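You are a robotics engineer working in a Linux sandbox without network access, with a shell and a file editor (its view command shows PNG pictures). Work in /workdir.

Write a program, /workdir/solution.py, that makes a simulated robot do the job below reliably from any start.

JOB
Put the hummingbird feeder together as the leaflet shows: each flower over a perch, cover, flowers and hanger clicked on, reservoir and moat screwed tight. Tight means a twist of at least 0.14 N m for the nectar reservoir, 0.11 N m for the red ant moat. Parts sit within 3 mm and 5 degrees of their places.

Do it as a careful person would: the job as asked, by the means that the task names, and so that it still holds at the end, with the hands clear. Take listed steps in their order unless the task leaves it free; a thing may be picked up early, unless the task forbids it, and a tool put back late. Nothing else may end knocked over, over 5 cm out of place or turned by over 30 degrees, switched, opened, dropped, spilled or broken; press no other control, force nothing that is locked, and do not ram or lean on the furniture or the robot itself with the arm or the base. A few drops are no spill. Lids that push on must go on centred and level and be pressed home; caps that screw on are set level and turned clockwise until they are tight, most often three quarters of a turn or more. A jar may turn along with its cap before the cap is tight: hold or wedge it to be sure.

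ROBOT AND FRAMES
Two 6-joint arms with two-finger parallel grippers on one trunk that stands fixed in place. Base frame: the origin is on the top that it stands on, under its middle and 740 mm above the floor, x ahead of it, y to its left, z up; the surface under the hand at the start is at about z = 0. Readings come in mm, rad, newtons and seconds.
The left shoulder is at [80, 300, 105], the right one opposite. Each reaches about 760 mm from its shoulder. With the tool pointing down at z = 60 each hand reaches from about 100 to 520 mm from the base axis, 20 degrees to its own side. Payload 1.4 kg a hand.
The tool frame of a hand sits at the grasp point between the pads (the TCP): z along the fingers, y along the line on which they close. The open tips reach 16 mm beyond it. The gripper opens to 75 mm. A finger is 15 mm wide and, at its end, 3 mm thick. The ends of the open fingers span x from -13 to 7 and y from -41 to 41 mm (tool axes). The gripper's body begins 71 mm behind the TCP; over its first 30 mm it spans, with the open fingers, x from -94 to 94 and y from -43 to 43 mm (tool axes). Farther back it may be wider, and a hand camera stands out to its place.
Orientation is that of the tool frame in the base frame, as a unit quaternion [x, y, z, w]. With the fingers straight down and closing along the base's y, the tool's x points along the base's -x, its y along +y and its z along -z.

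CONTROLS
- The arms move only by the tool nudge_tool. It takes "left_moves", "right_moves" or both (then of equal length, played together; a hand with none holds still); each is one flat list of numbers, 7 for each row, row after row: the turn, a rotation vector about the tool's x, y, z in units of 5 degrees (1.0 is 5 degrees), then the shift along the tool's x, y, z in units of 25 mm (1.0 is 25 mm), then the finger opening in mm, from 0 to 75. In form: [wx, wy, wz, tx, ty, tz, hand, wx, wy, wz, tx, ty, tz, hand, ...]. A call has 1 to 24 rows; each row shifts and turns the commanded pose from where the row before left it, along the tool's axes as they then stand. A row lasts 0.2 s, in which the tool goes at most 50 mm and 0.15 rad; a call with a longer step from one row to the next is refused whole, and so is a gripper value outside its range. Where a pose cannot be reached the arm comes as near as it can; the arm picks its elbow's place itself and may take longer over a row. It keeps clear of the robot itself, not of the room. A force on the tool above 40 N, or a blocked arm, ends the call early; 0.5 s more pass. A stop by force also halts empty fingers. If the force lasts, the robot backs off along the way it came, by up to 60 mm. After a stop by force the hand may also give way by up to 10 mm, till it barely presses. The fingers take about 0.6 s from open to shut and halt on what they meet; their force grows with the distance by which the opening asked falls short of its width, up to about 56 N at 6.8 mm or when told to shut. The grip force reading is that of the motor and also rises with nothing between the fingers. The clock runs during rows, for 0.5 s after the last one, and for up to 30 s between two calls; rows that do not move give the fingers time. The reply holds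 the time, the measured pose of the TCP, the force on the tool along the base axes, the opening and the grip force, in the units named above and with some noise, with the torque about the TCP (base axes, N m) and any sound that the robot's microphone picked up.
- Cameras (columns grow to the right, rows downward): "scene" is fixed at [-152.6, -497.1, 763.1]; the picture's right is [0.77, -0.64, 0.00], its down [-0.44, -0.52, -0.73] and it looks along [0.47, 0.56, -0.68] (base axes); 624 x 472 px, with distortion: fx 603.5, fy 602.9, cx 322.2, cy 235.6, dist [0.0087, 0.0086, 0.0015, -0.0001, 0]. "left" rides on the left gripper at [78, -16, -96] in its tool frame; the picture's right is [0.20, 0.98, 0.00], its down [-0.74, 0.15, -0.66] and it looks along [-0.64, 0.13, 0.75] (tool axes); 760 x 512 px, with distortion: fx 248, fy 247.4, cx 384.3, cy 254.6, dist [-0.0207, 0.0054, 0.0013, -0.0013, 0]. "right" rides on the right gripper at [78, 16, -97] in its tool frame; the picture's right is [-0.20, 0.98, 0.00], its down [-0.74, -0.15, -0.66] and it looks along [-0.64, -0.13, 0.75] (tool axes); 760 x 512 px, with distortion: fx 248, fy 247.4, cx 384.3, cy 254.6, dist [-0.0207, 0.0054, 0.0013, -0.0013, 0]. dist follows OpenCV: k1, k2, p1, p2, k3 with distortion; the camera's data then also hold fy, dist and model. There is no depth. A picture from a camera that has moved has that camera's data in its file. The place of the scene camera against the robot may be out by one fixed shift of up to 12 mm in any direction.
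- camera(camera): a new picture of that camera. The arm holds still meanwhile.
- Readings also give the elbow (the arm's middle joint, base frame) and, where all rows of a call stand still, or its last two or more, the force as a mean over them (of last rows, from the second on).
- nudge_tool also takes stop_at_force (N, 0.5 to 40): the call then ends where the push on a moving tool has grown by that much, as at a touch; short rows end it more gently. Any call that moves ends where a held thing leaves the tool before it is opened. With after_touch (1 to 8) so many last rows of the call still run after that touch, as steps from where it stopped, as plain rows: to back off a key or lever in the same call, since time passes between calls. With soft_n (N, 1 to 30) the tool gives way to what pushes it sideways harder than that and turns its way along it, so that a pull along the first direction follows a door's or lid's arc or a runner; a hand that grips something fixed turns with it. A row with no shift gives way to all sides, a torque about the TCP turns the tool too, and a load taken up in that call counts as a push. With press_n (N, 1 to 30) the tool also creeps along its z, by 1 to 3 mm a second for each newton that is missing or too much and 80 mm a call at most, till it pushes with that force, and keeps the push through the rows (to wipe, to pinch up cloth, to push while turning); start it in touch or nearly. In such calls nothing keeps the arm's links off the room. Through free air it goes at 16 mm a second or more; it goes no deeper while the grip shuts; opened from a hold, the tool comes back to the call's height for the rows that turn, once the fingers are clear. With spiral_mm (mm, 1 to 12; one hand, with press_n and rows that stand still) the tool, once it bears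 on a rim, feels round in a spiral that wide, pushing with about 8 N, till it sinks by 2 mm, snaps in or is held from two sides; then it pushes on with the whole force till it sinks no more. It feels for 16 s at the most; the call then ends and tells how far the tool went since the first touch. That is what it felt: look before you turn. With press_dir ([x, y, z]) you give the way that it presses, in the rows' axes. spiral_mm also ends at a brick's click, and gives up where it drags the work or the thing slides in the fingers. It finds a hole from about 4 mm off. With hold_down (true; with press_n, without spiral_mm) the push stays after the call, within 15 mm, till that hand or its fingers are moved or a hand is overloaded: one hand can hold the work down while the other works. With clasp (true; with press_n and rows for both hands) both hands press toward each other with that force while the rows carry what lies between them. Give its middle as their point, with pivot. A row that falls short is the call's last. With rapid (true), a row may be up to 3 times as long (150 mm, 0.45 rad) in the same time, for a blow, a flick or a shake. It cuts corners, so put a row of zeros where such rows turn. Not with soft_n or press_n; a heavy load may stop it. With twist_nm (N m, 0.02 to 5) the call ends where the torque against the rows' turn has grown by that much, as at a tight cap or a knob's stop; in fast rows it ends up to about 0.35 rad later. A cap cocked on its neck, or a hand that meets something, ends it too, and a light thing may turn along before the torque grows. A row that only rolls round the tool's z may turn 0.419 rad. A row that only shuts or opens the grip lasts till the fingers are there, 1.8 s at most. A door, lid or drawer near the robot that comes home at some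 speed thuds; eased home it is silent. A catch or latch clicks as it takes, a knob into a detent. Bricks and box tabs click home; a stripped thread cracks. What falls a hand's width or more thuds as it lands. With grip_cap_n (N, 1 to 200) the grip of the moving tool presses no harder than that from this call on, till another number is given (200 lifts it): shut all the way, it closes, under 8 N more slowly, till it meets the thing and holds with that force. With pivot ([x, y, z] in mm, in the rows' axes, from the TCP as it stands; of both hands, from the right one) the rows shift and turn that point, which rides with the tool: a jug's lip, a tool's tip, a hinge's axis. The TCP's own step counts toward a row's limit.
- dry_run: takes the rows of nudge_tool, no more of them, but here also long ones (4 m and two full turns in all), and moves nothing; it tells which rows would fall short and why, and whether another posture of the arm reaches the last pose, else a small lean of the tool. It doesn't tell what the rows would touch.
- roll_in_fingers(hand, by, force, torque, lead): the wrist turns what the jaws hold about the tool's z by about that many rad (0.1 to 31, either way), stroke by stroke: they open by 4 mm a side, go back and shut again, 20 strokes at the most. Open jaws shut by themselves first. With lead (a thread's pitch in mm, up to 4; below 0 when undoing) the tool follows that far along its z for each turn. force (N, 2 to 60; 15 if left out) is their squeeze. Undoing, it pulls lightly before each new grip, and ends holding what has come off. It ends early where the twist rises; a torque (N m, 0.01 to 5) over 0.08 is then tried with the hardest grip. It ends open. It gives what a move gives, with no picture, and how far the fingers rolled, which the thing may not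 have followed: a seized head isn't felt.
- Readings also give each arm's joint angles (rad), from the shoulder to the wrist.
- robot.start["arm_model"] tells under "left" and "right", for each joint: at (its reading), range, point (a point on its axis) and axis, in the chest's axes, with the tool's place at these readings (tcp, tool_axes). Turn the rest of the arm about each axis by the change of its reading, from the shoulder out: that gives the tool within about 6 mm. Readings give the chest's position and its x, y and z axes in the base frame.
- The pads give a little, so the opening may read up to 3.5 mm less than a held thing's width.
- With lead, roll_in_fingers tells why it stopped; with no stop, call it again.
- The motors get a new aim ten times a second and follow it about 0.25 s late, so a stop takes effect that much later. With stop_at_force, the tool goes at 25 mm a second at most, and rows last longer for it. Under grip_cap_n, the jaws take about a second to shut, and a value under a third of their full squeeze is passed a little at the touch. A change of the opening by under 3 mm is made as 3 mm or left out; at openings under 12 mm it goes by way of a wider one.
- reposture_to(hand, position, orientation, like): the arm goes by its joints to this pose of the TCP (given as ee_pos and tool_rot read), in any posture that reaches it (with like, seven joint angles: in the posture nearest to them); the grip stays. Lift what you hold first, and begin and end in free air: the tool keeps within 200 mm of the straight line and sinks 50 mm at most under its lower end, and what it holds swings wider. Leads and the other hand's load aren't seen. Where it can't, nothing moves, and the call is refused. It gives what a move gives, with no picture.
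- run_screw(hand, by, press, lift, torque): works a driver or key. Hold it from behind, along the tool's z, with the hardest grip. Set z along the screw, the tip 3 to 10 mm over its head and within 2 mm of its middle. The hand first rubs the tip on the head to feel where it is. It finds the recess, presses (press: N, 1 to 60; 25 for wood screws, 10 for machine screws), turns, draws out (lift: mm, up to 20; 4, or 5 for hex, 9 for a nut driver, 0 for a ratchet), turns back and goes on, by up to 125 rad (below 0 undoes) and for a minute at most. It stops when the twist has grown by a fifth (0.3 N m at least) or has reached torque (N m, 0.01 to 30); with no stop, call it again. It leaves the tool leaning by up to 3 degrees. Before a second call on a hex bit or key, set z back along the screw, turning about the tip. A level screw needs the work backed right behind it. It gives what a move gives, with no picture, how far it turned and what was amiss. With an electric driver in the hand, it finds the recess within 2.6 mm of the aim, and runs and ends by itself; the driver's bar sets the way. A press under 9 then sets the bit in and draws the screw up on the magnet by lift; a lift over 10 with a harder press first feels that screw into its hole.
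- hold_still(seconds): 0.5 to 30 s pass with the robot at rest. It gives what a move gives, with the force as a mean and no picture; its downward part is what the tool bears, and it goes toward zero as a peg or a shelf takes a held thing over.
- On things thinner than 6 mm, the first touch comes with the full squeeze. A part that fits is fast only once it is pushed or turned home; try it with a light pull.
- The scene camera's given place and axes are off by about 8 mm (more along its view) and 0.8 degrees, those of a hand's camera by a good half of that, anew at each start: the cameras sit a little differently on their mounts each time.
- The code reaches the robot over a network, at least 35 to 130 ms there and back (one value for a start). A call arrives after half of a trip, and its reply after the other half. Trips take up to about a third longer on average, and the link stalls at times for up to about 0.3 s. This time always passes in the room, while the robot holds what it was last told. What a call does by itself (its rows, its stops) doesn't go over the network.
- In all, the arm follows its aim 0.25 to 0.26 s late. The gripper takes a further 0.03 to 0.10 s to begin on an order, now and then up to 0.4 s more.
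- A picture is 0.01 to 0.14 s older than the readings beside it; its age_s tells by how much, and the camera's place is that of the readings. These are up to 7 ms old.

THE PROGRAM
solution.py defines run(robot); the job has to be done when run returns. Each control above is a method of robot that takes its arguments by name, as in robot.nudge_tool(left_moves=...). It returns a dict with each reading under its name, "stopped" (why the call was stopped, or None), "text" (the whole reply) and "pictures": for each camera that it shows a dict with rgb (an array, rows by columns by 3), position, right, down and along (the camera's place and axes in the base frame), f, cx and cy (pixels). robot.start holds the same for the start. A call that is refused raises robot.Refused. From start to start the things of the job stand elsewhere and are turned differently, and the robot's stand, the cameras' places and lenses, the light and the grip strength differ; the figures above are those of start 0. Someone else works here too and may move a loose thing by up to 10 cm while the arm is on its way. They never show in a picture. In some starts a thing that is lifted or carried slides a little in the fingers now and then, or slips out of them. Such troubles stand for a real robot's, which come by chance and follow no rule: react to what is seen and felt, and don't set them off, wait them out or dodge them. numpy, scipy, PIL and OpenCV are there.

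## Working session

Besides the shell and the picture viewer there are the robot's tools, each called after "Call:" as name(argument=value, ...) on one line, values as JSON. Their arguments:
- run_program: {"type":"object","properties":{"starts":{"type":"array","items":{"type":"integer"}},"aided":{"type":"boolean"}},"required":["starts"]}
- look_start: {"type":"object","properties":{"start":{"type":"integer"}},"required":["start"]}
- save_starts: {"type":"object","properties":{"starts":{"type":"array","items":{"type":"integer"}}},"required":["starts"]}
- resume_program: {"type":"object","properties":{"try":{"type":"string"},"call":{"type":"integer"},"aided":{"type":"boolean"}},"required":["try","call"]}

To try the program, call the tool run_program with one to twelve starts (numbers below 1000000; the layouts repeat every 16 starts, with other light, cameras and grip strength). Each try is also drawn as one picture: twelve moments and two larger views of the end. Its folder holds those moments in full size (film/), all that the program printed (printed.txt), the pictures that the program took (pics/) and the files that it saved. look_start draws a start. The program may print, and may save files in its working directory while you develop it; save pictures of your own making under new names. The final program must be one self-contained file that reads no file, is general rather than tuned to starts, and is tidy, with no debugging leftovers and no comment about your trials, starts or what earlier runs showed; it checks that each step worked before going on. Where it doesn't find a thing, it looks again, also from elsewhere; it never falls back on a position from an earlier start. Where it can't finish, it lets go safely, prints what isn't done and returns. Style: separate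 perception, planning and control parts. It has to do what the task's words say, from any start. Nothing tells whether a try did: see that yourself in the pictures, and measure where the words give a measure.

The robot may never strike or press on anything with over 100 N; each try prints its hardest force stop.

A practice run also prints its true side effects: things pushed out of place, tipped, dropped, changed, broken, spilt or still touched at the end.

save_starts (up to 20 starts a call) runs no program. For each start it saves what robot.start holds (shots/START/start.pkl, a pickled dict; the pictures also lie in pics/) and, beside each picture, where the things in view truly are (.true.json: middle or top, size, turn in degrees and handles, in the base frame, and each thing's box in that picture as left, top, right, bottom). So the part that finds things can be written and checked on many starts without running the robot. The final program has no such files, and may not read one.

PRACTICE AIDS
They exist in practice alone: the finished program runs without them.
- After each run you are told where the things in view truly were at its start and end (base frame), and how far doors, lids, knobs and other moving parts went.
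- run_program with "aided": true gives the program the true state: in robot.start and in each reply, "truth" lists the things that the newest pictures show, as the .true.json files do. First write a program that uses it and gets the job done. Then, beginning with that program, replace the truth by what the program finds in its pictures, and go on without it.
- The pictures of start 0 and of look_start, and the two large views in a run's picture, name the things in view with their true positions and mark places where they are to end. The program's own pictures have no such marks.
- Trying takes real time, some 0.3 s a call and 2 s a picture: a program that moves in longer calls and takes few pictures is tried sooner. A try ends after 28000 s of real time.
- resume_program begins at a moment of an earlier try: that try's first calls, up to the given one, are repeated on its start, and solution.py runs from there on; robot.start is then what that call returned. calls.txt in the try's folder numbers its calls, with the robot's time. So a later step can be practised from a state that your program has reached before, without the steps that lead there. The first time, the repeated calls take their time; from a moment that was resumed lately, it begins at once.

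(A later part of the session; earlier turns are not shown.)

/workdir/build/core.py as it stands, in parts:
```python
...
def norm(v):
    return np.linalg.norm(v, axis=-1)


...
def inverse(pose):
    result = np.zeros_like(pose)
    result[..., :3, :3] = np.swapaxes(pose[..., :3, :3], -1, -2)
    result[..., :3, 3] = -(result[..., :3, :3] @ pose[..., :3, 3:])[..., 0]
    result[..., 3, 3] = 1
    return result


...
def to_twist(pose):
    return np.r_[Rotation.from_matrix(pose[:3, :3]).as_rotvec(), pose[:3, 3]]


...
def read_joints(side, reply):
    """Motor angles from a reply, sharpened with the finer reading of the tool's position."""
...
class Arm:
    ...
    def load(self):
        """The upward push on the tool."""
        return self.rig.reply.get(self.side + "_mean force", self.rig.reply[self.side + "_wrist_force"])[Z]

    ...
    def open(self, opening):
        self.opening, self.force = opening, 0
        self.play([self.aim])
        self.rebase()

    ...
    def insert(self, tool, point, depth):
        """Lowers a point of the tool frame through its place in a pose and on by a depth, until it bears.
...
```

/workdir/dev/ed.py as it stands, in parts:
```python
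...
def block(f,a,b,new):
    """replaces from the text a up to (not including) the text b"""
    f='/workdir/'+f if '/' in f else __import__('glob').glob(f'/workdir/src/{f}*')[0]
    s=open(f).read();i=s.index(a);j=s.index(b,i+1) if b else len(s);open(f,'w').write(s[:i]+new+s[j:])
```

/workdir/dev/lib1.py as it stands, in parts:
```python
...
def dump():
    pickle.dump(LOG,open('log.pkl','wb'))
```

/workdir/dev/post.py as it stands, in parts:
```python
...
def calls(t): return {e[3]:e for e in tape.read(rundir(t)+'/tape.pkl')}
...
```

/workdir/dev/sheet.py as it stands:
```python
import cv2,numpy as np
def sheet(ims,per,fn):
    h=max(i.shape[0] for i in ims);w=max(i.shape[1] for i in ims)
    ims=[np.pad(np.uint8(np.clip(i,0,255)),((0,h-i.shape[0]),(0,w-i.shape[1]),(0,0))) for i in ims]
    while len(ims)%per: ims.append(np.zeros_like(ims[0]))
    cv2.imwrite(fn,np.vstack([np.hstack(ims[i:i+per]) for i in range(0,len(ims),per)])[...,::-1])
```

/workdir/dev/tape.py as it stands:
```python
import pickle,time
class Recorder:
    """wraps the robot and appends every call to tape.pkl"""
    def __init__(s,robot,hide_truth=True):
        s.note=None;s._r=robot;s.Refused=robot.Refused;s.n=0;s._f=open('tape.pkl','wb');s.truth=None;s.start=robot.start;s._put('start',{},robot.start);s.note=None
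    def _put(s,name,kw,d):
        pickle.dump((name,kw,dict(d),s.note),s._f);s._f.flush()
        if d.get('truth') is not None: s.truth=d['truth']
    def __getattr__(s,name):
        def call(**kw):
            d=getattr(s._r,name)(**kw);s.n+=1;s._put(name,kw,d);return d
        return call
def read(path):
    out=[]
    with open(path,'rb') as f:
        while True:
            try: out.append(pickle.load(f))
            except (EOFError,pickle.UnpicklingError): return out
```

```bash
cd /workdir && awk '$1>=660 && $1<=682' runs/082_start112/log.txt | cut -c1-200; cat src/30_kinematics.py
```

```text
 660   1477      . r 20r F[0.3 0.5 0.8] Tz0.04 w35.2 z62.0
 660   1477   travel() -> True 0.2s
 661   1477   LOOK right 0.7s lea floF perF basF[ 8.8 -3.8 0.2] han8 covF perF dry9 floF floF resF floF perF
 662   1480     . r 7r F[-1.8 -0.3  0.7] Tz0.00 w35.2 z21.6
 663   1482     . r 3r F[2.4 0.4 1.9] Tz0.01 w16.8 z20.5
 663   1482  close() ->  0.0s
 664   1484    . r 7r F[-1.4 -0.4 -1.5] Tz0.03 w16.8 z63.4
 665   1484  LOOK right 0.7s lea floF perF basF[ 8.8 -3.6 0.2] hanH[-1.2 1.2 -0.4] covF perF dry9 floF floF resF floF perF
 665   1484 place() -> [right tilt84 at[251.  11. 214.] c2.2 b[] g3] 0.0s
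 665   1484 put_on(hanger hanger@[456. -45.  51.] [right tilt84 at[251.  11. 214.] c2.2 b[] g3])
 666   1492     . r 17r F[ 0.6 -1.9 -2.4] Tz0.00 w16.8 z158.9
 667   1497     . r 18r F[-1.8  2.4  0.2] Tz0.00 w16.8 z240.9
 667   1497  travel() -> True 3.5s
 668   1497  LOOK right 0.3s lea hanH[-1.7 0.5 -1. ] moaF resF
 668   1497  look_at_part(hanger@[260.  11. 252.])
 669   1502      . l 16r F[-1.   0.7 -1.3] Tz0.01 w42.4 z173.3
 670   1506      . l 15r F[-0.6 -0.4 -1.8] Tz0.02 w42.4 z264.2
 670   1506   travel() -> True 1.3s
 671   1506   LOOK left 0.2s lea hanH[-0.  1.1 -1.5] moaF dry9
 672   1507    . r 4r F[ 3.2 -1.8 -1. ] Tz0.04 w16.8 z239.8
 673   1507  LOOK right 0.3s lea hanH[-1.5 1. -0.8] moaF resF
 674   1507  LOOK left 0.2s lea hanH[-1.2 0.8 -0.7] moaF dry9
 675   1509    . r 4r F[ 5.2 -2.8 -2.6] Tz0.02 w16.8 z236.6
 675   1509  SETBACK the right arm fell short
 675   1509 PRINT Trying again: the right arm fell short.
 675   1509 == CK a hanger
 675   1509 place() -> [right tilt84 at[264.   0. 214.] c2.3 b[] g11] 0.0s
 675   1509 put_on(hanger hanger@[261.  29. 247.] [right tilt84 at[264.   0. 214.] c2.3 b[] g11])
 676   1516     . l 22r F[ 2.1 -0.5  1. ] Tz-0.01 w42.4 z183.4
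 676   1516  travel() -> True 1.3s
 677   1525     . r 21r F[ 3.2 -4.  -3.7] Tz-0.01 w16.8 z243.7
 677   1525   SETBACK the right arm fell short
 677   1525 PRINT Trying again: the right arm fell short.
 677   1525 == CK a hanger
 677   1525 stow(hanger@[291.  24. 252.])
 677   1525  place() -> [right tilt17 at[ 217. -173.   23.] c0.1 b[] g2] 0.0s
 677   1525  set_down(hanger@[291.  24. 252.] [right tilt17 at[ 217. -173.   23.] c0.1 b[] g2])
 678   1530      . r 16r F[-0.2 -0.6 -2.2] Tz-0.03 w16.8 z291.5
 678   1530    SETBACK the right arm fell short
 678   1530 PRINT Trying again: the right arm fell short.
 678   1530 == CK a hanger
 678   1530 stow(hanger@[318. -21. 300.])
 678   1530  place() -> [right tilt17 at[ 217. -173.   23.] c0.1 b[] g2] 0.0s
 678   1530  set_down(hanger@[318. -21. 300.] [right tilt17 at[ 217. -173.   23.] c0.1 b[] g2])
 679   1535      . r 20r F[ 1.6 -0.3  0.1] Tz-0.03 w16.8 z58.5
 679   1535   travel() -> True 0.7s
 680   1535   LOOK right 0.4s lea floF perF basF[ 8.6 -3.8 0.3] hanH[-0.7 0.7 0.5] covF perF dry9 floF
 681   1538     . r 6r F[-0.4 -0.6  0.2] Tz-0.01 w16.8 z28.1
 682   1539     . r 4r F[-0.1 -0.3  0.4] Tz-0.05 w16.8 z25.0
# ======================================================================================
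# Models: the arms
# ======================================================================================

SIDES = {"left": 1, "right": -1}
JOINT_AXES = (Z, Y, Y, Y, X, Z)
ELBOW = 2
JOINT_PLACES = np.array([[0, 0, 105], [20, 0, 0], [0, 0, 264], [-60, 0, 245], [0, 0, 74], [0, 0, 0]], float)
TOOL_PLACE = np.array([44, 0, 166.3])
JOINT_LOW = np.array([-2.58, -1.535, 0.035, -1.535, -1.535, -2.059])
STRAIGHTEST = 35 * DEG  # with the elbow any straighter, the arm no longer follows its aim well
JOINT_HIGH = np.array([2.58, 2.059, 3.054, 1.535, 1.535, 2.059])
LINK_WEIGHTS = 9.81 * np.array([0, 1.47, 0.98, 0.47, 0.4, 0.6])
LINK_CENTRES = np.array([[0, 0, 0], [0, 0, 132], [-30, 0, 122], [0, 0, 37], [0, 0, 15], [0, 0, 70]], float)


def nominal_base(side):
    return shift([60, 300 * SIDES[side], 0])


def link_frames(q):
    """Frames of the six links and of the tool, relative to the arm's base: (..., 7, 4, 4)."""
    frames, frame = [], np.eye(4)
    for joint, axis in enumerate(JOINT_AXES):
        frame = frame @ shift(JOINT_PLACES[joint]) @ spin(q[..., joint], axis)
        frames.append(frame)
    return np.stack(frames + [frame @ shift(TOOL_PLACE)], -3)


def forward(q):
    return link_frames(q)[..., 6, :, :]


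def backward(tool):
    """Joint angles for tool pose(s) relative to the arm's base; NaN where out of reach."""
    x, y, z = np.moveaxis(apply(tool, -TOOL_PLACE) - JOINT_PLACES[0], -1, 0)
    pan = np.arctan2(y, x)
    hand = spin(-pan) @ tool
    tilt = (np.arctan2(hand[..., 0, 2], hand[..., 2, 2]) + 1) % (2 * np.pi) - 1
    out = np.hypot(x, y) - JOINT_PLACES[1, X] - JOINT_PLACES[4, Z] * np.sin(tilt)
    z = z - JOINT_PLACES[4, Z] * np.cos(tilt)
    upper, fore = norm(JOINT_PLACES[2:4])
    cosine = (out ** 2 + z ** 2 - upper ** 2 - fore ** 2) / (2 * upper * fore)
    bend = np.arccos(np.where(abs(cosine) < 0.985, cosine, np.nan))
    shoulder = np.arctan2(out, z) - np.arctan2(fore * np.sin(bend), upper + fore * cosine)
    elbow = bend + np.arctan2(-JOINT_PLACES[3, X], JOINT_PLACES[3, Z])
    return np.stack([pan, shoulder, elbow, tilt - shoulder - elbow, -np.arcsin(np.clip(hand[..., 1, 2], -1, 1)),
                     np.arctan2(hand[..., 1, 0], hand[..., 1, 1])], -1)


def joint_twists(frames):
    """Twist of each joint (6 x 6, one column a joint) in the frame that the frames are given in."""
    axes = frames[np.arange(6), :3, JOINT_AXES]
    return np.c_[axes, np.cross(frames[:6, :3, 3], axes)].T


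def joint_torques(frames, point, force):
    """Torques that a force at a point puts on the joints."""
    return joint_twists(frames).T @ np.r_[np.cross(point, force), force] / 1000


def gravity_torques(q):
    frames = link_frames(q)
    centres = np.einsum("lij,lj->li", frames[:6, :3, :3], LINK_CENTRES) + frames[:6, :3, 3]
    wrenches = np.c_[np.cross(UP, centres), np.tile(-UP, (6, 1))] * LINK_WEIGHTS[:, None]
    return np.triu(joint_twists(frames).T @ wrenches.T).sum(1) / 1000


def read_joints(side, reply):
    """Motor angles from a reply, sharpened with the finer reading of the tool's position."""
    angles, sign = reply[side + "_joint angles"], -SIDES[side]
    q = np.array([sign * angles[0], angles[1], angles[3], angles[4], sign * (angles[5] - np.pi / 2), sign * angles[6]])
    frames = nominal_base(side) @ link_frames(q)
    tip, twists = frames[6, :3, 3], joint_twists(frames)
    lever = twists[3:] + np.cross(twists[:3].T, tip).T
    return q + lever.T @ np.linalg.solve(lever @ lever.T + 1e5 * np.eye(3), reply[side + "_ee_pos"] - tip)


# Cross-sections of a finger from its root to its tip: z and x of its front and of its back,
# then how far its inner front, outer front and outer back edges lie outside the pad.
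FINGER_TIP = [(-12.1, 7, -13.7, -26.9, 0, 7.2, 6.7), (7.2, 7, 6.5, -12.8, 0, 3.8, 3.2), (15, 7, 16, -3.3, 0, 2.3, 2.3)]
FINGER_ROOTS = {
    -1: [(-62.3, -40, -63.2, -94, 4, 23.7, 24), (-61.9, 7, -58.2, -75, 4.8, 24.4, 24),
         (-54.2, 7, -54.3, -45, 2.6, 24.5, 22)],
    1: [(-73, 7, -70, -75, 4, 25, 24), (-65, 7, -58, -75, 4, 22.8, 24), (-48.3, 7, -53.3, -55.8, 2.6, 22.6, 22)]}


def mirror(sign):
    """The right hand is the left one mirrored along the tool's y."""
    return np.diag([1.0, sign, 1, 1])


@lru_cache(maxsize=64)
def hand_shapes(side, width):
    """The fingers and the gripper's body in the tool frame."""
    pad = width / 2
    fingers = [placed(mirror(sign * SIDES[side]), loft([
        [(xb, pad, zb), (xf, pad + inner, zf), (xf, pad + outer, zf), (xb, pad + back, zb)]
        for zf, xf, zb, xb, inner, outer, back in root + FINGER_TIP])) for sign, root in FINGER_ROOTS.items()]
    body = [box((-94, -5), (-46, 46), (-100, -71)), box((-25, 9), (pad - 34, pad + 27), (-85, -65))]
    return Shape(fingers), Shape([placed(mirror(SIDES[side]), piece) for piece in body])


def beads(start, end, count, radius):
    """A row of spheres, each as x, y, z and radius."""
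    return np.c_[np.linspace(start, end, count), np.full(count, radius)]


LINK_SPHERES = {
    0: np.vstack([beads((0, 0, -70), (0, 0, -35), 2, 42), beads((20, -12, 0), (20, 12, 0), 2, 42)]),
    1: np.vstack([beads((0, 0, 45), (0, 0, 220), 6, 36), beads((0, -14, 264), (0, 14, 264), 2, 44)]),
    2: np.vstack([beads((-30, 0, 20), (-60, 0, 55), 2, 46), beads((-68, -18, 24), (-68, 18, 24), 2, 30),
                  beads((-60, 0, 95), (-60, 0, 215), 5, 35), beads((-60, -12, 245), (-60, 12, 245), 2, 38)]),
    3: np.vstack([beads((-10, 0, 38), (0, 0, 74), 2, 38), beads((-58, 0, 74), (-30, 0, 74), 2, 39)]),
    5: beads((0, 0, 25), (0, 0, 55), 2, 35)}
POLE_SPHERES = np.vstack([beads((0, 0, 18), (0, 0, 18), 1, 50), beads((0, 0, 60), (0, 0, 60), 1, 36),
                          beads((-13, 0, 95), (-165, 0, 547), 14, 26), beads((-160, 0, 590), (-115, 0, 650), 2, 60)])
BASE_SPHERES = len(LINK_SPHERES[0])
UPPER_SPHERES = BASE_SPHERES + len(LINK_SPHERES[1])
FINGER_SPHERES = 66
PLATE = Shape([box((-36, 36), (-100, 100), (0, 4))])


@lru_cache(maxsize=256)
def hand_spheres(side, width):
    """Spheres that cover the hand in the tool frame: the fingers first, from their tips back."""
    finger = np.vstack([beads((-1, 1.3, 13.5), (4.5, 1.3, 13.5), 3, 2.4), beads((-8, 1.8, 7), (4.2, 1.8, 7), 4, 2.8),
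                        beads((-14, 2.4, 0), (3.6, 2.4, 0), 5, 3.4), beads((-19, 3.2, -7.5), (3, 3.2, -7.5), 5, 4.2),
                        beads((-24, 4.6, -16), (2, 4.6, -16), 4, 5.8), beads((-30, 7.2, -27), (0, 7.2, -27), 4, 8),
                        beads((-38, 10.5, -40), (-2, 10.5, -40), 3, 11), beads((-82, 13, -59), (-4, 13, -57), 5, 14)])
    finger[:, Y] += width / 2
    body = np.vstack([np.c_[lattice(np.linspace(-76, -12, 3), np.linspace(-28, 28, 3), [-86]), np.full(9, 21)],
                      beads((12, -8, -104), (58, -14, -104), 4, 9), beads((81, -16, -101), (81, -16, -101), 1, 16.5)])
    fingers = np.stack([finger, finger * [1, -1, 1, 1]], 1).reshape(-1, 4)
    return np.vstack([fingers, body * [1, SIDES[side], 1, 1]])


def link_spheres(frames):
    """Centres (..., n, 3) and radii of the spheres that cover the links."""
    centres = [apply(frames[..., link, :, :], spheres[:, :3]) for link, spheres in LINK_SPHERES.items()]
    return np.concatenate(centres, -2), np.concatenate([spheres[:, 3] for spheres in LINK_SPHERES.values()])
```

```bash
cd /workdir && dev/pp <<'E'
c=calls('082_start112')
for n in range(665,681):
    name,kw,d=c[n][:3]
    if name!='nudge_tool': print(n,name);continue
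    s='left' if 'left_moves' in kw else 'right'
    if s=='left': continue
    print(n,s,len(kw[s+'_moves'])//7,{k:v for k,v in kw.items() if 'moves' not in k},np.round(np.array(d['right_joint angles'])/DEG,1),np.round(d['right_ee_pos']),d['clock'])
    t=d['text']
    print('    ',[l for l in t.split('\n') if not any(l.startswith(x) for x in ('left_','right_','chest','clock'))][:4])
E
```

```text
665 camera
666 right 17 {} [ 53.5  19.8   0.   78.5  60.6 127.2  84.4] [375.  14. 159.] 1492.4
     ["right joints allow a turn about the tool's z of: [0.524, -3.665]"]
667 right 18 {} [ 84.9   9.7   0.   91.3  73.7 173.5  85.4] [249.  10. 241.] 1496.6
     ["right joints allow a turn about the tool's z of: [0.524, -3.84]"]
668 camera
671 camera
672 right 4 {'soft_n': 30} [ 85.1  10.4   0.   91.6  73.8 174.6  93.4] [249.  18. 240.] 1507.3
     ["right joints allow a turn about the tool's z of: [0.349, -4.014]"]
673 camera
674 camera
675 right 4 {'soft_n': 30} [ 85.5  12.5   0.   90.1  72.3 174.9  96.7] [248.  32. 237.] 1509.3
     ["right joints allow a turn about the tool's z of: [0.524, -4.014]"]
677 right 21 {} [ 78.1  17.7   0.   73.8  80.5 161.8  77.4] [276.  23. 244.] 1525.0
     ['right hand out of reach, approached as far as the arm can: row 6 (row 6: joint 4 at its end (1 is at the shoulder); short by 3.0 mm and 0.07 rad)', "right joints allow a turn about the tool's z of: [0.698, -3.491]"]
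678 right 16 {} [ 70.8  15.4   0.   63.5  86.9 156.8  55.4] [302. -27. 292.] 1529.8
     ['right hand out of reach, approached as far as the arm can: row 4 (row 4: joint 4 at its end (1 is at the shoulder); short by 19.0 mm and 0.017 rad)', "right joints allow a turn about the tool's z of: [1.047, -3.142]"]
679 right 20 {} [ 20.2   1.5   0.  124.3  67.9  77.5  50. ] [ 204. -174.   58.] 1535.2
     ["right joints allow a turn about the tool's z of: [1.222, -3.142]"]
680 camera
```

```bash
cd /workdir && dev/pp <<'E'
c=calls('082_start112')
np.set_printoptions(precision=2,suppress=True)
def pose(d,s='right'):
    from scipy.spatial.transform import Rotation as R
    T=np.eye(4);T[:3,:3]=R.from_quat(d[s+'_tool_rot']).as_matrix();T[:3,3]=d[s+'_ee_pos'];return T
prev=667
for n in (672,675):
    name,kw,d=c[n][:3]
    rows=np.reshape(kw['right_moves'],(-1,7))
    print(n,rows[:,:6]*np.array([5,5,5,25,25,25]))
    tw=to_twist(inverse(pose(c[prev][2]))@pose(d));print(' done',tw[:3]/DEG,tw[3:]);prev=n
    print(d['text'][-900:])
E
cat src/65_grasps.py | sed -n 95,260p
```

```text
672 [[ 0.17 -1.01  1.12  0.56 -1.56  0.35]
 [ 0.04 -0.25  1.39  2.56  0.01 -0.24]
 [ 0.    0.    0.    0.    0.    0.  ]
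 [ 0.    0.    0.    0.    0.    0.  ]]
 done [-0.23 -1.08  7.02] [ 1.21  7.59 -0.18]
clock: 1507.3
left_ee_pos: [335.9, 50.6, 264.4]
left_tool_rot: [0.554, 0.652, -0.396, 0.334]
left_wrist_force: [-0.9, 0.3, -1.5]
left_mean force: [-0.36, 0.15, -1.07]
left_wrist_torque: [0.02, 0.04, 0.05]
left_grip_width: 42.4
left_grasp_force: 0.0
left_joint angles: [0.407, 0.01, 0.0, 1.52, 0.972, 0.616, -0.663]
left_elbow: [81.0, 291.1, 368.8]
right_ee_pos: [249.1, 17.5, 239.8]
right_tool_rot: [0.078, 0.735, 0.019, 0.673]
right_wrist_force: [3.2, -1.8, -1.0]
right_mean force: [2.09, -1.72, -0.59]
right_wrist_torque: [0.28, 0.03, 0.04]
right_grip_width: 16.8
right_grasp_force: 21.8
right_joint angles: [1.485, 0.182, 0.0, 1.599, 1.288, 3.047, 1.63]
right_elbow: [65.9, -232.0, 365.0]
right joints allow a turn about the tool's z of: [0.349, -4.014]
chest position: [0.0, 0.0, 105.1]
chest axes: [[1.0, 0.0, 0.0], [0.0, 1.0, 0.0], [0.0, 0.0, 1.0]]
675 [[-0.01  0.01 -3.2   1.29 -4.12 -0.84]
 [-0.01  0.   -2.5   1.32 -3.51 -0.84]
 [ 0.    0.    0.    0.    0.    0.  ]
 [ 0.    0.    0.    0.    0.    0.  ]]
 done [-0.43 -0.12  4.14] [ 5.28 14.13 -1.44]
clock: 1509.3
left_ee_pos: [335.9, 50.5, 264.6]
left_tool_rot: [0.555, 0.651, -0.396, 0.333]
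left_wrist_force: [-0.1, 0.6, -1.1]
left_mean force: [-0.41, 0.2, -0.99]
left_wrist_torque: [0.03, 0.03, 0.05]
left_grip_width: 42.4
left_grasp_force: 0.0
left_joint angles: [0.407, 0.01, 0.0, 1.52, 0.972, 0.616, -0.663]
left_elbow: [81.0, 291.1, 368.8]
right_ee_pos: [248.5, 32.3, 236.6]
right_tool_rot: [0.102, 0.731, 0.046, 0.673]
right_wrist_force: [5.2, -2.8, -2.6]
right_mean force: [5.6, -1.89, -2.13]
right_wrist_torque: [0.9, -0.07, 0.02]
right_grip_width: 16.8
right_grasp_force: 22.6
right_joint angles: [1.492, 0.218, 0.0, 1.573, 1.262, 3.053, 1.688]
right_elbow: [66.2, -223.2, 363.0]
right joints allow a turn about the tool's z of: [0.524, -4.014]
chest position: [0.0, 0.0, 105.1]
chest axes: [[1.0, 0.0, 0.0], [0.0, 1.0, 0.0], [0.0, 0.0, 1.0]]
    far_grip(MOAT, 20, point=(3, 0, 12), rolls=(0,)), far_grip(MOAT, 35, width=7.7, opening=24, **FINGERTIPS),
    far_grip(RESERVOIR, 75, 2, point=(0, 0, 8), pitches=(25, 35, 45, 135, 145, 155), rolls=(0,)),
    *[far_grip(HANGER, 45.9, 2, point=(3, 13.9 * side, 14), width=4.5, opening=17, lean=lean, rolls=(0,),
               pitches=(20, 28, 36, 43, 50, 56)) for side in (-1, 1) for lean in (-90, 90)])
# The grips for screwing or pressing a part that stands on the feeder.
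TOP_GRIPS = {grip.kind: grip for grip in (
    *[GRIPS[kind][0] for kind in (BAFFLE, COVER, PERCH, FLOWER)],
    Grip(RESERVOIR, 108, (0, 0, 2), 58, 75, 22, (5, 10, 15, 20, 25, 30)),
    Grip(MOAT, 14, (0, 0, 6), 49, 75, 22, (20, 24, 28, 32, 36, 42)),
    Grip(HANGER, 16, (0, 0, 10), 16.8, 38, 35, (20, 24, 28, 32, 36, 42)))}


def equivalents(pose, period):
    """The pose with all the turns about its own z that look the same."""
    return pose[..., None, :, :] @ spin(BEARINGS[::max(1, round(period / BEARINGS[1]))])


def nearest_equivalent(pose, like, period):
    turn = heading(inverse(pose) @ like)
    return pose @ spin(np.round(turn / period) * period if period else turn)


def resting(kind, pose):
    """The pose, moved up or down until the part touches the table."""
    return raised(pose, -apply(pose, kind.shape.vertices)[:, Z].min())


def fallen_over(kind, pose):
    """The pose in which a part comes to rest when it is let go on the table."""
    tilt, hinge = angle_between(pose[:3, Z], UP), np.cross(UP, pose[:3, Z])
    fall = min(np.abs(kind.tilts + kind.toppled) * DEG - tilt, key=abs)
    middle, turn = apply(pose, kind.shape.middle), np.r_[fall * hinge / (norm(hinge) + 1e-9), 0, 0, 0]
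    return resting(kind, shift(middle) @ from_twist(turn) @ shift(-middle) @ pose)


def is_loose(body):
    """Whether it is a part that lies about and may be put elsewhere."""
    return body.kind in PARTS and body.kind is not BASIN and not body.parent


def table_gaps(side, tools, opening):
    """By how much the hand at each pose stays above the table, beyond a margin."""
    hand = hand_spheres(side, round(opening))
    return (tools[..., Z, :] @ np.c_[hand[:, :3], np.ones(len(hand))].T - 1.12 * hand[:, 3] - 1.4).min(-1)


def off_table(side, tools, opening):
    """The tool poses, raised by a few millimetres where the hand would touch the table."""
    return raised(tools, (0.01 - table_gaps(side, tools, opening)).clip(0, 7))


class Bench:
    """Rates tool poses for one arm; lower is better, and infinite is impossible."""
    BLOCKED = 7

    def __init__(self, world, side, body, fixed=()):
        self.room = Room(world, side, without=[body, *world.carried_by(body)], other_parked=True)
        self.loose = np.array([is_loose(thing) and thing not in fixed for thing in self.room.things], bool)

    def costs(self, tools, grip, lift, allowed=True, collisions=True):
        """Cost of having the open hand at each pose and `lift` above it."""
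        result, opening = np.full(tools.shape[:-2], np.inf), grip.opening
        usable = allowed & (tools[..., Z, Z] < 0.1)
        usable[usable] = table_gaps(self.room.side, tools[usable], opening) > 0
        q, spare = self.room.reach(np.stack([tools[usable], grip.lifted(tools[usable], lift)]))
        reached = spare.min(0) > 0
        usable[usable], q, spare = reached, q[:, reached], spare.min(0)[reached]
        tilts = np.arccos(-tools[usable][:, Z, Z].clip(-1, 1))
        costs = 0.8 * ramp(-spare, -0.3, 0) ** 2 + 0.6 * tilts ** 2 + 2 * tools[usable][:, Z, Y] ** 2
        costs += 0.5 * ramp(-q[0, :, ELBOW], -1, -0.6) + 4 * ramp(-q[0, :, ELBOW], -47 * DEG, -39 * DEG)
        if collisions and len(costs):
            low, high = (self.room.clearance(angles, opening) for angles in q)
            gaps, robot = np.minimum(low.things, high.things), np.minimum(low.robot, high.robot)
            blocked = np.where(self.loose, self.BLOCKED, np.inf)
            costs += np.where(gaps > 2, 1.2 * ramp(-gaps, -14, -2) ** 2, blocked).sum(1)
            costs += np.where(robot > 2, ramp(-robot, -25, -2) ** 2, np.inf) + high.overhang / 20
        result[usable] = costs
        return result

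    def blockers(self, tool, grip, lift):
        q = self.room.reach(np.stack([tool, grip.lifted(tool, lift)]))[0]
        gaps = self.room.clearance(q, grip.opening).things.min(0)
        return [thing for thing, gap in zip(self.room.things, gaps) if gap <= 2]


def is_clear(world, side, body, tool, opening):
    """Whether the hand can be at a tool pose without touching anything but the part."""
    room = Room(world, side, without=[body, *world.carried_by(body)], other_parked=True)
    q, spare = room.reach(tool[None])
    return spare[0] > -room.JOINT_MARGIN and room.clearance(q, opening).things.min(initial=ROOMY) > 0.3


def crowding(world, body, pose, margin):
    """The things on the table that would be too near to a part at that pose."""
    points = apply(pose, body.kind.shape.samples(5))
    return [thing for thing in world.bodies if thing is not body and not thing.parent and thing is not world.feeder
            and thing.kind.shape.gaps(apply(inverse(thing.world), points), 0, margin).min() < margin]


def free_table(world, body, keep_clear):
    """A function that tells how far places on the table are from all that a part has to keep clear of."""
    cell, origin = 5, np.array([-100, -700])
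    places = lattice(np.arange(170), np.arange(281)) * cell + origin
    free = world.floor.beyond(places) < 15
    bases = [(arm.base.world[:3, 3], 105) for arm in world.arms.values()]
    for centre, radius in [(np.zeros(3), 125), *bases, *keep_clear]:
        free &= norm(places - centre[:2]) > radius - 15
    free = np.pad(free.reshape(170, 281)[1:-1, 1:-1], 1)

    def cells(points):
        return tuple(np.moveaxis(np.round((points[..., :2] - origin) / cell).astype(int).clip(0, [169, 280]), -1, 0))
    for thing in world.bodies:
        if thing is not body and not isinstance(thing.parent, ArmModel):
            free[cells(apply(thing.world, thing.kind.shape.samples(4)))] = False
    distances = cell * cv2.distanceTransform(np.uint8(free), cv2.DIST_L2, 5)
    return lambda points: distances[cells(points)]


def free_poses(world, body, keep_clear, count, tilts):
    """Poses in which a part can be laid down at these tilts, at up to so many spots that lie well apart."""
    kind, spots = body.kind, lattice(np.arange(90, 540, 20), np.arange(-560, 561, 20))
    rests = np.array([spin(yaw) @ rest for rest in map(kind.lying, tilts)
                      for yaw in np.arange(0, max(kind.period_at(rest), 1e-3), 30 * DEG)])
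    outlines = apply(rests, kind.shape.samples(kind.shape.radius // 4))[..., :2]
    gaps = free_table(world, body, keep_clear)(spots[:, None, None] + outlines).min(2).clip(max=ROOMY)
    reaches = np.array([norm(spots - arm.base.world[:2, 3]) for arm in world.arms.values()])
    values = (np.where(gaps > 16, gaps / ROOMY, 0).mean(1) - ramp(reaches.min(0), 330, 520)
              - ramp(-reaches.min(0), -200, -120) - 0.5 * ramp(reaches.max(0), 450, 600))
    values[gaps.max(1) <= 16], poses = -np.inf, []
    while len(poses) < count and np.isfinite(values.max()):
        best = values.argmax()
        poses.append(shift(spots[best]) @ rests[gaps[best] > 16])
        values[norm(spots - spots[best]) < 55] = -np.inf
    return np.concatenate(poses + [rests[:0]])


@dataclass
class Goals:
    """Where a part is to go."""
    poses: np.ndarray
    costs: np.ndarray = 0.0
    lift: float = 35               # the height from which it is lowered there
    steepness: float = np.pi       # the most that the tool may lean there
    keep_clear: tuple = ()         # circles (centre, radius) in which it is not put down on the way


@dataclass
class Move:
    """A tool pose at which to take a part or to let it go."""
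    side: str
    tool: np.ndarray
    grip: Grip
    lift: float = 35
    cost: float = 0
    blockers: tuple = ()
    goal: int = None

    @property
    def hover(self):
        return self.grip.lifted(self.tool, self.lift)


class Router:
    """Finds the hands, grasps and stopovers on the table by which a part gets to one of its goals."""
    STOPOVER = 1.6
```

```bash
cd /workdir && cat src/60_room.py | sed -n 1,200p
```

```text
# ======================================================================================
# Planning: clearance, paths and viewpoints
# ======================================================================================

ROOMY = 40.0  # a gap this wide is as good as any
JOINT_REACH = np.array([400, 400, 330, 240, 190, 100])  # how far the hand moves for a radian of each joint
PARKED = backward(shift([205, 0, 185]) @ tool_down(0, 15 * DEG))


def other_side(side):
    return "right" if side == "left" else "left"


class Cluster:
    """Spheres that stand still, as an obstacle."""

    def __init__(self, spheres):
        self.centres, self.radii = spheres[:, :3], spheres[:, 3]
        self.low, self.high = (self.centres - spheres[:, 3:]).min(0), (self.centres + spheres[:, 3:]).max(0)

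    def gaps(self, points, radii, limit):
        radii = np.broadcast_to(radii, points.shape[:-1])
        result = np.full(radii.shape, float(limit))
        near = norm(points - np.clip(points, self.low, self.high)) < radii + limit
        result[near] = (cdist(points[near], self.centres) - self.radii).min(1) - radii[near]
        return result


@dataclass
class Clearance:
    """Gaps between an arm and its surroundings, one row for each posture."""
    things: np.ndarray
    robot: np.ndarray
    table: np.ndarray
    overhang: np.ndarray  # how far the arm stands out of the space that is known to have no walls

    @property
    def least(self):
        return np.c_[self.things, self.robot, self.table].min(1)


class Room:
    """What one arm can reach and what it has to keep clear of."""
    ROBOT_MARGIN, ARM_MARGIN, JOINT_MARGIN = 12, 8, 1.5 * DEG

    def __init__(self, world, side, without=(), other_parked=False):
        self.side, self.arm, self.floor = side, world.arms[side], world.floor
        self.base, carried = self.arm.base.world, world.carried_by(self.arm)
        self.things = [body for body in world.bodies if body not in carried and body not in without]
        self.load = np.zeros((0, 4))
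        for body in carried:
            if body not in without:
                points = body.kind.shape.samples(max(4, body.kind.shape.radius // 7))
                self.load = np.r_[self.load, np.c_[apply(inverse(self.arm.world) @ body.world, points),
                                                   np.ones(len(points))]]
        other = world.arms[other_side(side)]
        spheres = other.spheres(PARKED if other_parked else None, fingers=True)
        self.clusters = [Cluster(POLE_SPHERES), Cluster(spheres + [0, 0, 0, self.ARM_MARGIN])]
        errors = self.arm.errors(self.arm.angles)
        self.low, self.high = JOINT_LOW + errors.clip(min=0), JOINT_HIGH + errors.clip(max=0)
        self.low[ELBOW] = STRAIGHTEST + errors[ELBOW]

    def reach(self, tools):
        """Joint angles for tool poses, and by how much they stay within their ranges (below 0: not at all)."""
        q = backward(inverse(self.base) @ tools)
        return q, np.nan_to_num(np.minimum(q - self.low, self.high - q).min(-1) - self.JOINT_MARGIN, nan=-1)

    def clearance(self, q, opening):
        frames = self.base @ link_frames(q)
        links, link_radii = link_spheres(frames)
        hand = np.r_[hand_spheres(self.side, round(opening)), self.load]
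        centres = np.concatenate([links[:, BASE_SPHERES:], apply(frames[:, 6], hand[:, :3])], 1)
        radii = np.r_[link_radii[BASE_SPHERES:], hand[:, 3]]
        bottoms = centres[..., Z] - radii
        things = np.full((len(q), len(self.things)), ROOMY)
        for column, body in enumerate(self.things):
            shape, middle = body.kind.shape, body.middle
            rows, spheres = np.nonzero(abs(centres[..., X] - middle[X]) < radii + shape.radius + ROOMY)
            near = norm(centres[rows, spheres] - middle) < radii[spheres] + shape.radius + ROOMY
            rows, spheres = rows[near], spheres[near]
            gaps = shape.gaps(apply(inverse(body.world), centres[rows, spheres]), radii[spheres], ROOMY)
            np.minimum.at(things[:, column], rows, gaps)
        robot = [cluster.gaps(centres, radii, ROOMY + self.ROBOT_MARGIN).min(1) for cluster in self.clusters]
        outer = np.unique(np.r_[np.arange(0, len(hand), 7), np.flatnonzero(hand[:, 3] > 8)]) - len(hand)
        robot.append((norm(centres[:, outer, None] - links[:, None, :UPPER_SPHERES]) - radii[outer, None]
                      - link_radii[:UPPER_SPHERES]).min((1, 2)))
        robot = (np.min(robot, 0) - self.ROBOT_MARGIN).clip(max=ROOMY)
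        bulky = radii > 8
        overhang = (self.floor.beyond(centres[:, bulky]) + radii[bulky]).max(1).clip(0)
        return Clearance(things, robot, bottoms.min(1), overhang)


def densified(start, end, step):
    return np.linspace(start, end, int(norm((end - start) * JOINT_REACH) / step) + 2)


def waypoints(room, start, goal, random):
    """Postures that a path may pass: above and behind both ends, and at random between them."""
    ends = room.base @ forward(np.array([start, goal]))
    escapes = [shift(distance * direction / norm(direction)) @ tool for tool in ends for distance in (30, 65, 110)
               for direction in (UP, 0.2 * UP - tool[:3, Z], 1.2 * UP - tool[:3, Z])]
    count = 70
    blends = start + random.uniform(-0.1, 1.1, (count, 1)) * (goal - start)
    lifted = shift(random.normal(0, 35, (count, 3)) + random.uniform(30, 170, (count, 1)) * UP) @ forward(blends)
    drawn_in = (spin(blends[:, 0]) @ shift(random.uniform([160, 0, 110], [360, 0, 320], (count, 3)))
                @ tool_down(0, random.uniform(0, 1, count)))
    q = backward(np.concatenate([inverse(room.base) @ escapes, lifted, drawn_in]))
    q[-count:, 4:] = blends[:, 4:] * random.uniform(0, 1, (count, 2))
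    return np.clip(q[np.isfinite(q).all(1)], room.low + room.JOINT_MARGIN, room.high - room.JOINT_MARGIN)


def find_path(room, goal, opening, random):
    """A path of joint angles to the goal and the gap all along it, or None. Loads are carried low."""
    def judge(q):
        clearance = room.clearance(q, opening)
        crowding = 0.5 * (ROOMY / clearance.least.clip(1, ROOMY) - 1) ** 2
        height = ramp(clearance.table, 55, 250) * (len(room.load) > 0)
        return clearance.least, 1 + crowding + (clearance.overhang / 15) ** 2 + 2 * height
    nodes = np.r_[[room.arm.angles, goal], waypoints(room, room.arm.angles, goal, random)]
    gaps, rates = judge(nodes)
    if gaps[1] < -1:
        return None
    narrowest = min(5, gaps[:2].min() - 2)
    usable = (gaps > max(narrowest, 5)) | (np.arange(len(nodes)) < 2)
    nodes, rates = nodes[usable], np.r_[1, 1, rates[usable][2:]]
    costs = 25 + cdist(nodes * JOINT_REACH, nodes * JOINT_REACH) * np.minimum(rates, rates[:, None])
    checked, best, least = {}, None, np.inf
    for _ in range(120):
        totals, previous = dijkstra(costs, indices=0, return_predecessors=True)
        if totals[1] >= 0.85 * least:
            break
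        legs, node = [], 1
        while node:
            legs.insert(0, (previous[node], node))
            node = previous[node]
        for a, b in legs:
            if (a, b) not in checked:
                q = densified(nodes[a], nodes[b], 7)
                gaps, rates = judge(q)
                checked[a, b], checked[b, a] = (q, gaps), (q[::-1], gaps[::-1])
                length = norm((nodes[b] - nodes[a]) * JOINT_REACH)
                costs[a, b] = costs[b, a] = 25 + length * rates.mean() if gaps.min() >= narrowest else np.inf
        total = sum(costs[leg] for leg in legs)
        if total < least:
            best, least = legs, total
    if best is None:
        return None
    return tuple(np.concatenate([checked[leg][part][k > 0:] for k, leg in enumerate(best)]) for part in (0, 1))


def way_out(room, tool, opening, distance):
    """The pose to which the open hand best draws back from a tool pose in a straight line."""
    shares, options = np.linspace(0, 1, 9), []
    for up, back, flat in ((1, 0, 0), (1, 0.6, 0), (0.5, 1, 0), (0, 1, 0), (-0.25, 1, 0), (0, 1, 1)):
        direction = up * UP - back * tool[:3, Z] * [1, 1, 1 - flat] + 1e-6
        tools = shift(np.outer(shares, distance * direction / norm(direction))) @ tool
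        q, spare = room.reach(tools)
        count = max(1, int(np.cumprod(spare > -room.JOINT_MARGIN / 2).sum()))
        clearance = room.clearance(np.nan_to_num(q[:count]), opening)
        gaps = clearance.least
        options.append((3 * min(gaps.min() - gaps[0], 0) + min(gaps[-1], 20) + count + 2 * up
                        - clearance.overhang[-1] / 4, tools[count - 1]))
    return max(options, key=lambda option: option[0])[1]


def viewpoints(world, side, points, weights, distances, subjects=(), shunned=()):
    """Postures from which the hand's camera sees the weighted points well, best first.

    The subjects are the things that the points belong to; shunned are camera places that didn't help.
    """
    room, mount, random, count = Room(world, side), world.cameras[side].pose, world.random, 2500
    weights = weights / weights.sum()
    aims = points[random.choice(len(points), count, p=weights)]
    outward = np.arctan2(*(aims - room.base[:3, 3])[:, 1::-1].T)
    turns = tool_down(outward + random.uniform(-1.8, 1.8, count), random.uniform(-0.5, 1.4, count))
    rays = random.uniform([-0.7, -0.75, 1], [0.7, -0.3, 1], (count, 3))
    offsets = rays / norm(rays)[:, None] * random.uniform(*distances, (count, 1))
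    tools = shift(aims - (turns @ mount @ shift(offsets))[:, :3, 3]) @ turns
    q, spare = room.reach(tools)
    usable = np.flatnonzero((spare > 0.05) & (tools[:, Z, 3] > 70))[:600]
    q, cameras = q[usable], tools[usable] @ mount
    clearance, local = room.clearance(q, room.arm.width), apply(inverse(cameras), points)
    slopes = local[..., :2] / local[..., 2:].clip(1)
    framed = (abs(slopes[..., X]) < 1.25) & (abs(slopes[..., Y] + 0.52) < 0.4)
    steep = ramp((cameras[:, None, Z, 3] - points[:, Z] / 2) / norm(local), 0, 0.5)
    worth = weights * framed * steep * (distances[0] / norm(local)).clip(max=1) ** 0.7
    costs = (clearance.overhang / 60 + 0.02 * norm(q - room.arm.angles) + 1 - ramp(clearance.least, 20, ROOMY)
             + sum(0.4 * ramp(-norm(cameras[:, :3, 3] - eye), -110, 0) for eye in shunned))
    values = np.where(clearance.least > 20, worth.sum(1) - costs, -np.inf)
    best = [index for index in np.argsort(-values)[:24] if np.isfinite(values[index])]
    other = world.arms[other_side(side)]
    spheres = np.r_[POLE_SPHERES, other.spheres()]
    solids = [(body.kind.shape, body.world) for body in world.bodies if body not in subjects]
    solids.append((hand_shapes(other.side, round(max(other.width, 1), 1))[0], other.world))
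    for index in best:
        to_camera = inverse(cameras[index])
        depths = np.minimum(first_hits(slopes[index], [(shape, to_camera @ pose) for shape, pose in solids])[0],
                            sphere_depths(slopes[index], apply(to_camera, spheres[:, :3]), spheres[:, 3]))
        values[index] = worth[index] @ (depths > local[index, :, Z] - 3) - costs[index]
    return [(values[index], q[index]) for index in sorted(best, key=lambda index: -values[index])[:3]]
```

```bash
cd /workdir && cat > dev/wrist_stats.py <<'E'
import sys;sys.path.insert(0,'/workdir/dev')
from post import *
from scipy.spatial.transform import Rotation as R
def pose(d,s):
    T=np.eye(4);T[:3,:3]=R.from_quat(d[s+'_tool_rot']).as_matrix();T[:3,3]=d[s+'_ee_pos'];return T
out=[]
for dd in sorted(sum([glob.glob(f'/workdir/runs/{a}*') for a in sys.argv[1:]],[])):
    t=os.path.basename(dd)
    if not os.path.exists(dd+'/tape.pkl'): continue
    f=open(dd+'/tape.pkl','rb');prev=None
    while True:
        try: name,kw,d,n=pickle.load(f)
        except EOFError: break
        if name=='camera': continue
        if name=='nudge_tool' and prev is not None and 'press_n' not in kw:
            s='left' if 'left_moves' in kw else 'right';rows=np.reshape(kw[s+'_moves'],(-1,7))[:,:6]*ROW_UNITS
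            T=np.eye(4)
            for r in rows: T=T@np.block([[R.from_rotvec(r[:3]).as_matrix(),r[3:,None]],[np.zeros((1,3)),np.ones((1,1))]])
            e=to_twist(inverse(pose(prev,s)@T)@pose(d,s));q=read_joints(s,d);q0=read_joints(s,prev)
            out.append((t,n,'soft_n' in kw,max(abs(q[4]),abs(q0[4]))/DEG,norm(e[:3])/DEG,norm(e[3:]),abs(q[4])/DEG,norm(d[s+'_wrist_torque']),d[s+'_wrist_force'][2]))
        prev={k:v for k,v in d.items() if k!='pictures'}
pickle.dump(out,open('/tmp/wrist.pkl','wb'))
a=np.array([o[2:] for o in out],float)
for soft in (1,0):
    for lo,hi in ((0,40),(40,50),(50,60),(60,65),(65,70),(70,75),(75,80),(80,90)):
        m=(a[:,0]==soft)&(a[:,1]>=lo)&(a[:,1]<hi)&(a[:,6]<5)
        if m.any(): print(soft,lo,hi,m.sum(),'rot',np.percentile(a[m,2],[50,90,100]).round(1),'pos',np.percentile(a[m,3],[50,90,100]).round(1),'tq',np.round(np.percentile(a[m,5],[50,90,100]),2).tolist())
E
python3 dev/wrist_stats.py 082 072 081
```

```text
1 0 40 3528 rot [ 0.5  1.2 11. ] pos [ 2.1  4.3 42.3] tq [0.05, 0.08, 0.61]
1 40 50 38 rot [0.5 1.6 1.7] pos [ 2.5  4.3 22. ] tq [0.06, 0.09, 0.26]
1 50 60 64 rot [0.6 1.3 1.6] pos [2.5 4.2 6. ] tq [0.05, 0.16, 0.28]
1 60 65 30 rot [0.5 1.  1.6] pos [1.6 3.7 8.8] tq [0.05, 0.17, 0.24]
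1 65 70 155 rot [0.6 1.2 2.1] pos [1.9 3.7 7.1] tq [0.05, 0.09, 0.3]
1 70 75 94 rot [0.7 1.1 1.7] pos [1.9 5.  7.5] tq [0.05, 0.18, 0.32]
1 75 80 77 rot [0.5 1.4 1.7] pos [2.  4.3 8.6] tq [0.06, 0.14, 0.27]
1 80 90 25 rot [0.7 1.5 9.8] pos [ 2.4  3.7 22. ] tq [0.05, 0.1, 0.9]
0 0 40 4974 rot [ 0.6  1.4 64.1] pos [  2.3   5.1 225.5] tq [0.06, 0.19, 0.51]
0 40 50 155 rot [0.9 1.6 2.2] pos [3.  6.6 8.4] tq [0.06, 0.09, 0.32]
0 50 60 81 rot [0.8 1.5 2. ] pos [2.4 4.8 7.9] tq [0.05, 0.08, 0.1]
0 60 65 36 rot [0.7 1.6 1.7] pos [2.5 4.5 7.9] tq [0.06, 0.08, 0.1]
0 65 70 47 rot [0.6 1.5 2.1] pos [1.9 4.7 5.9] tq [0.06, 0.08, 0.1]
0 70 75 40 rot [ 0.6  1.3 32.9] pos [  2.2   3.9 131.4] tq [0.05, 0.08, 0.09]
0 75 80 19 rot [0.5 0.9 1.7] pos [1.7 3.6 4.3] tq [0.06, 0.1, 0.13]
0 80 90 11 rot [ 0.6  1.3 47.8] pos [ 2.1  4.6 43.6] tq [0.05, 0.08, 0.58]
```

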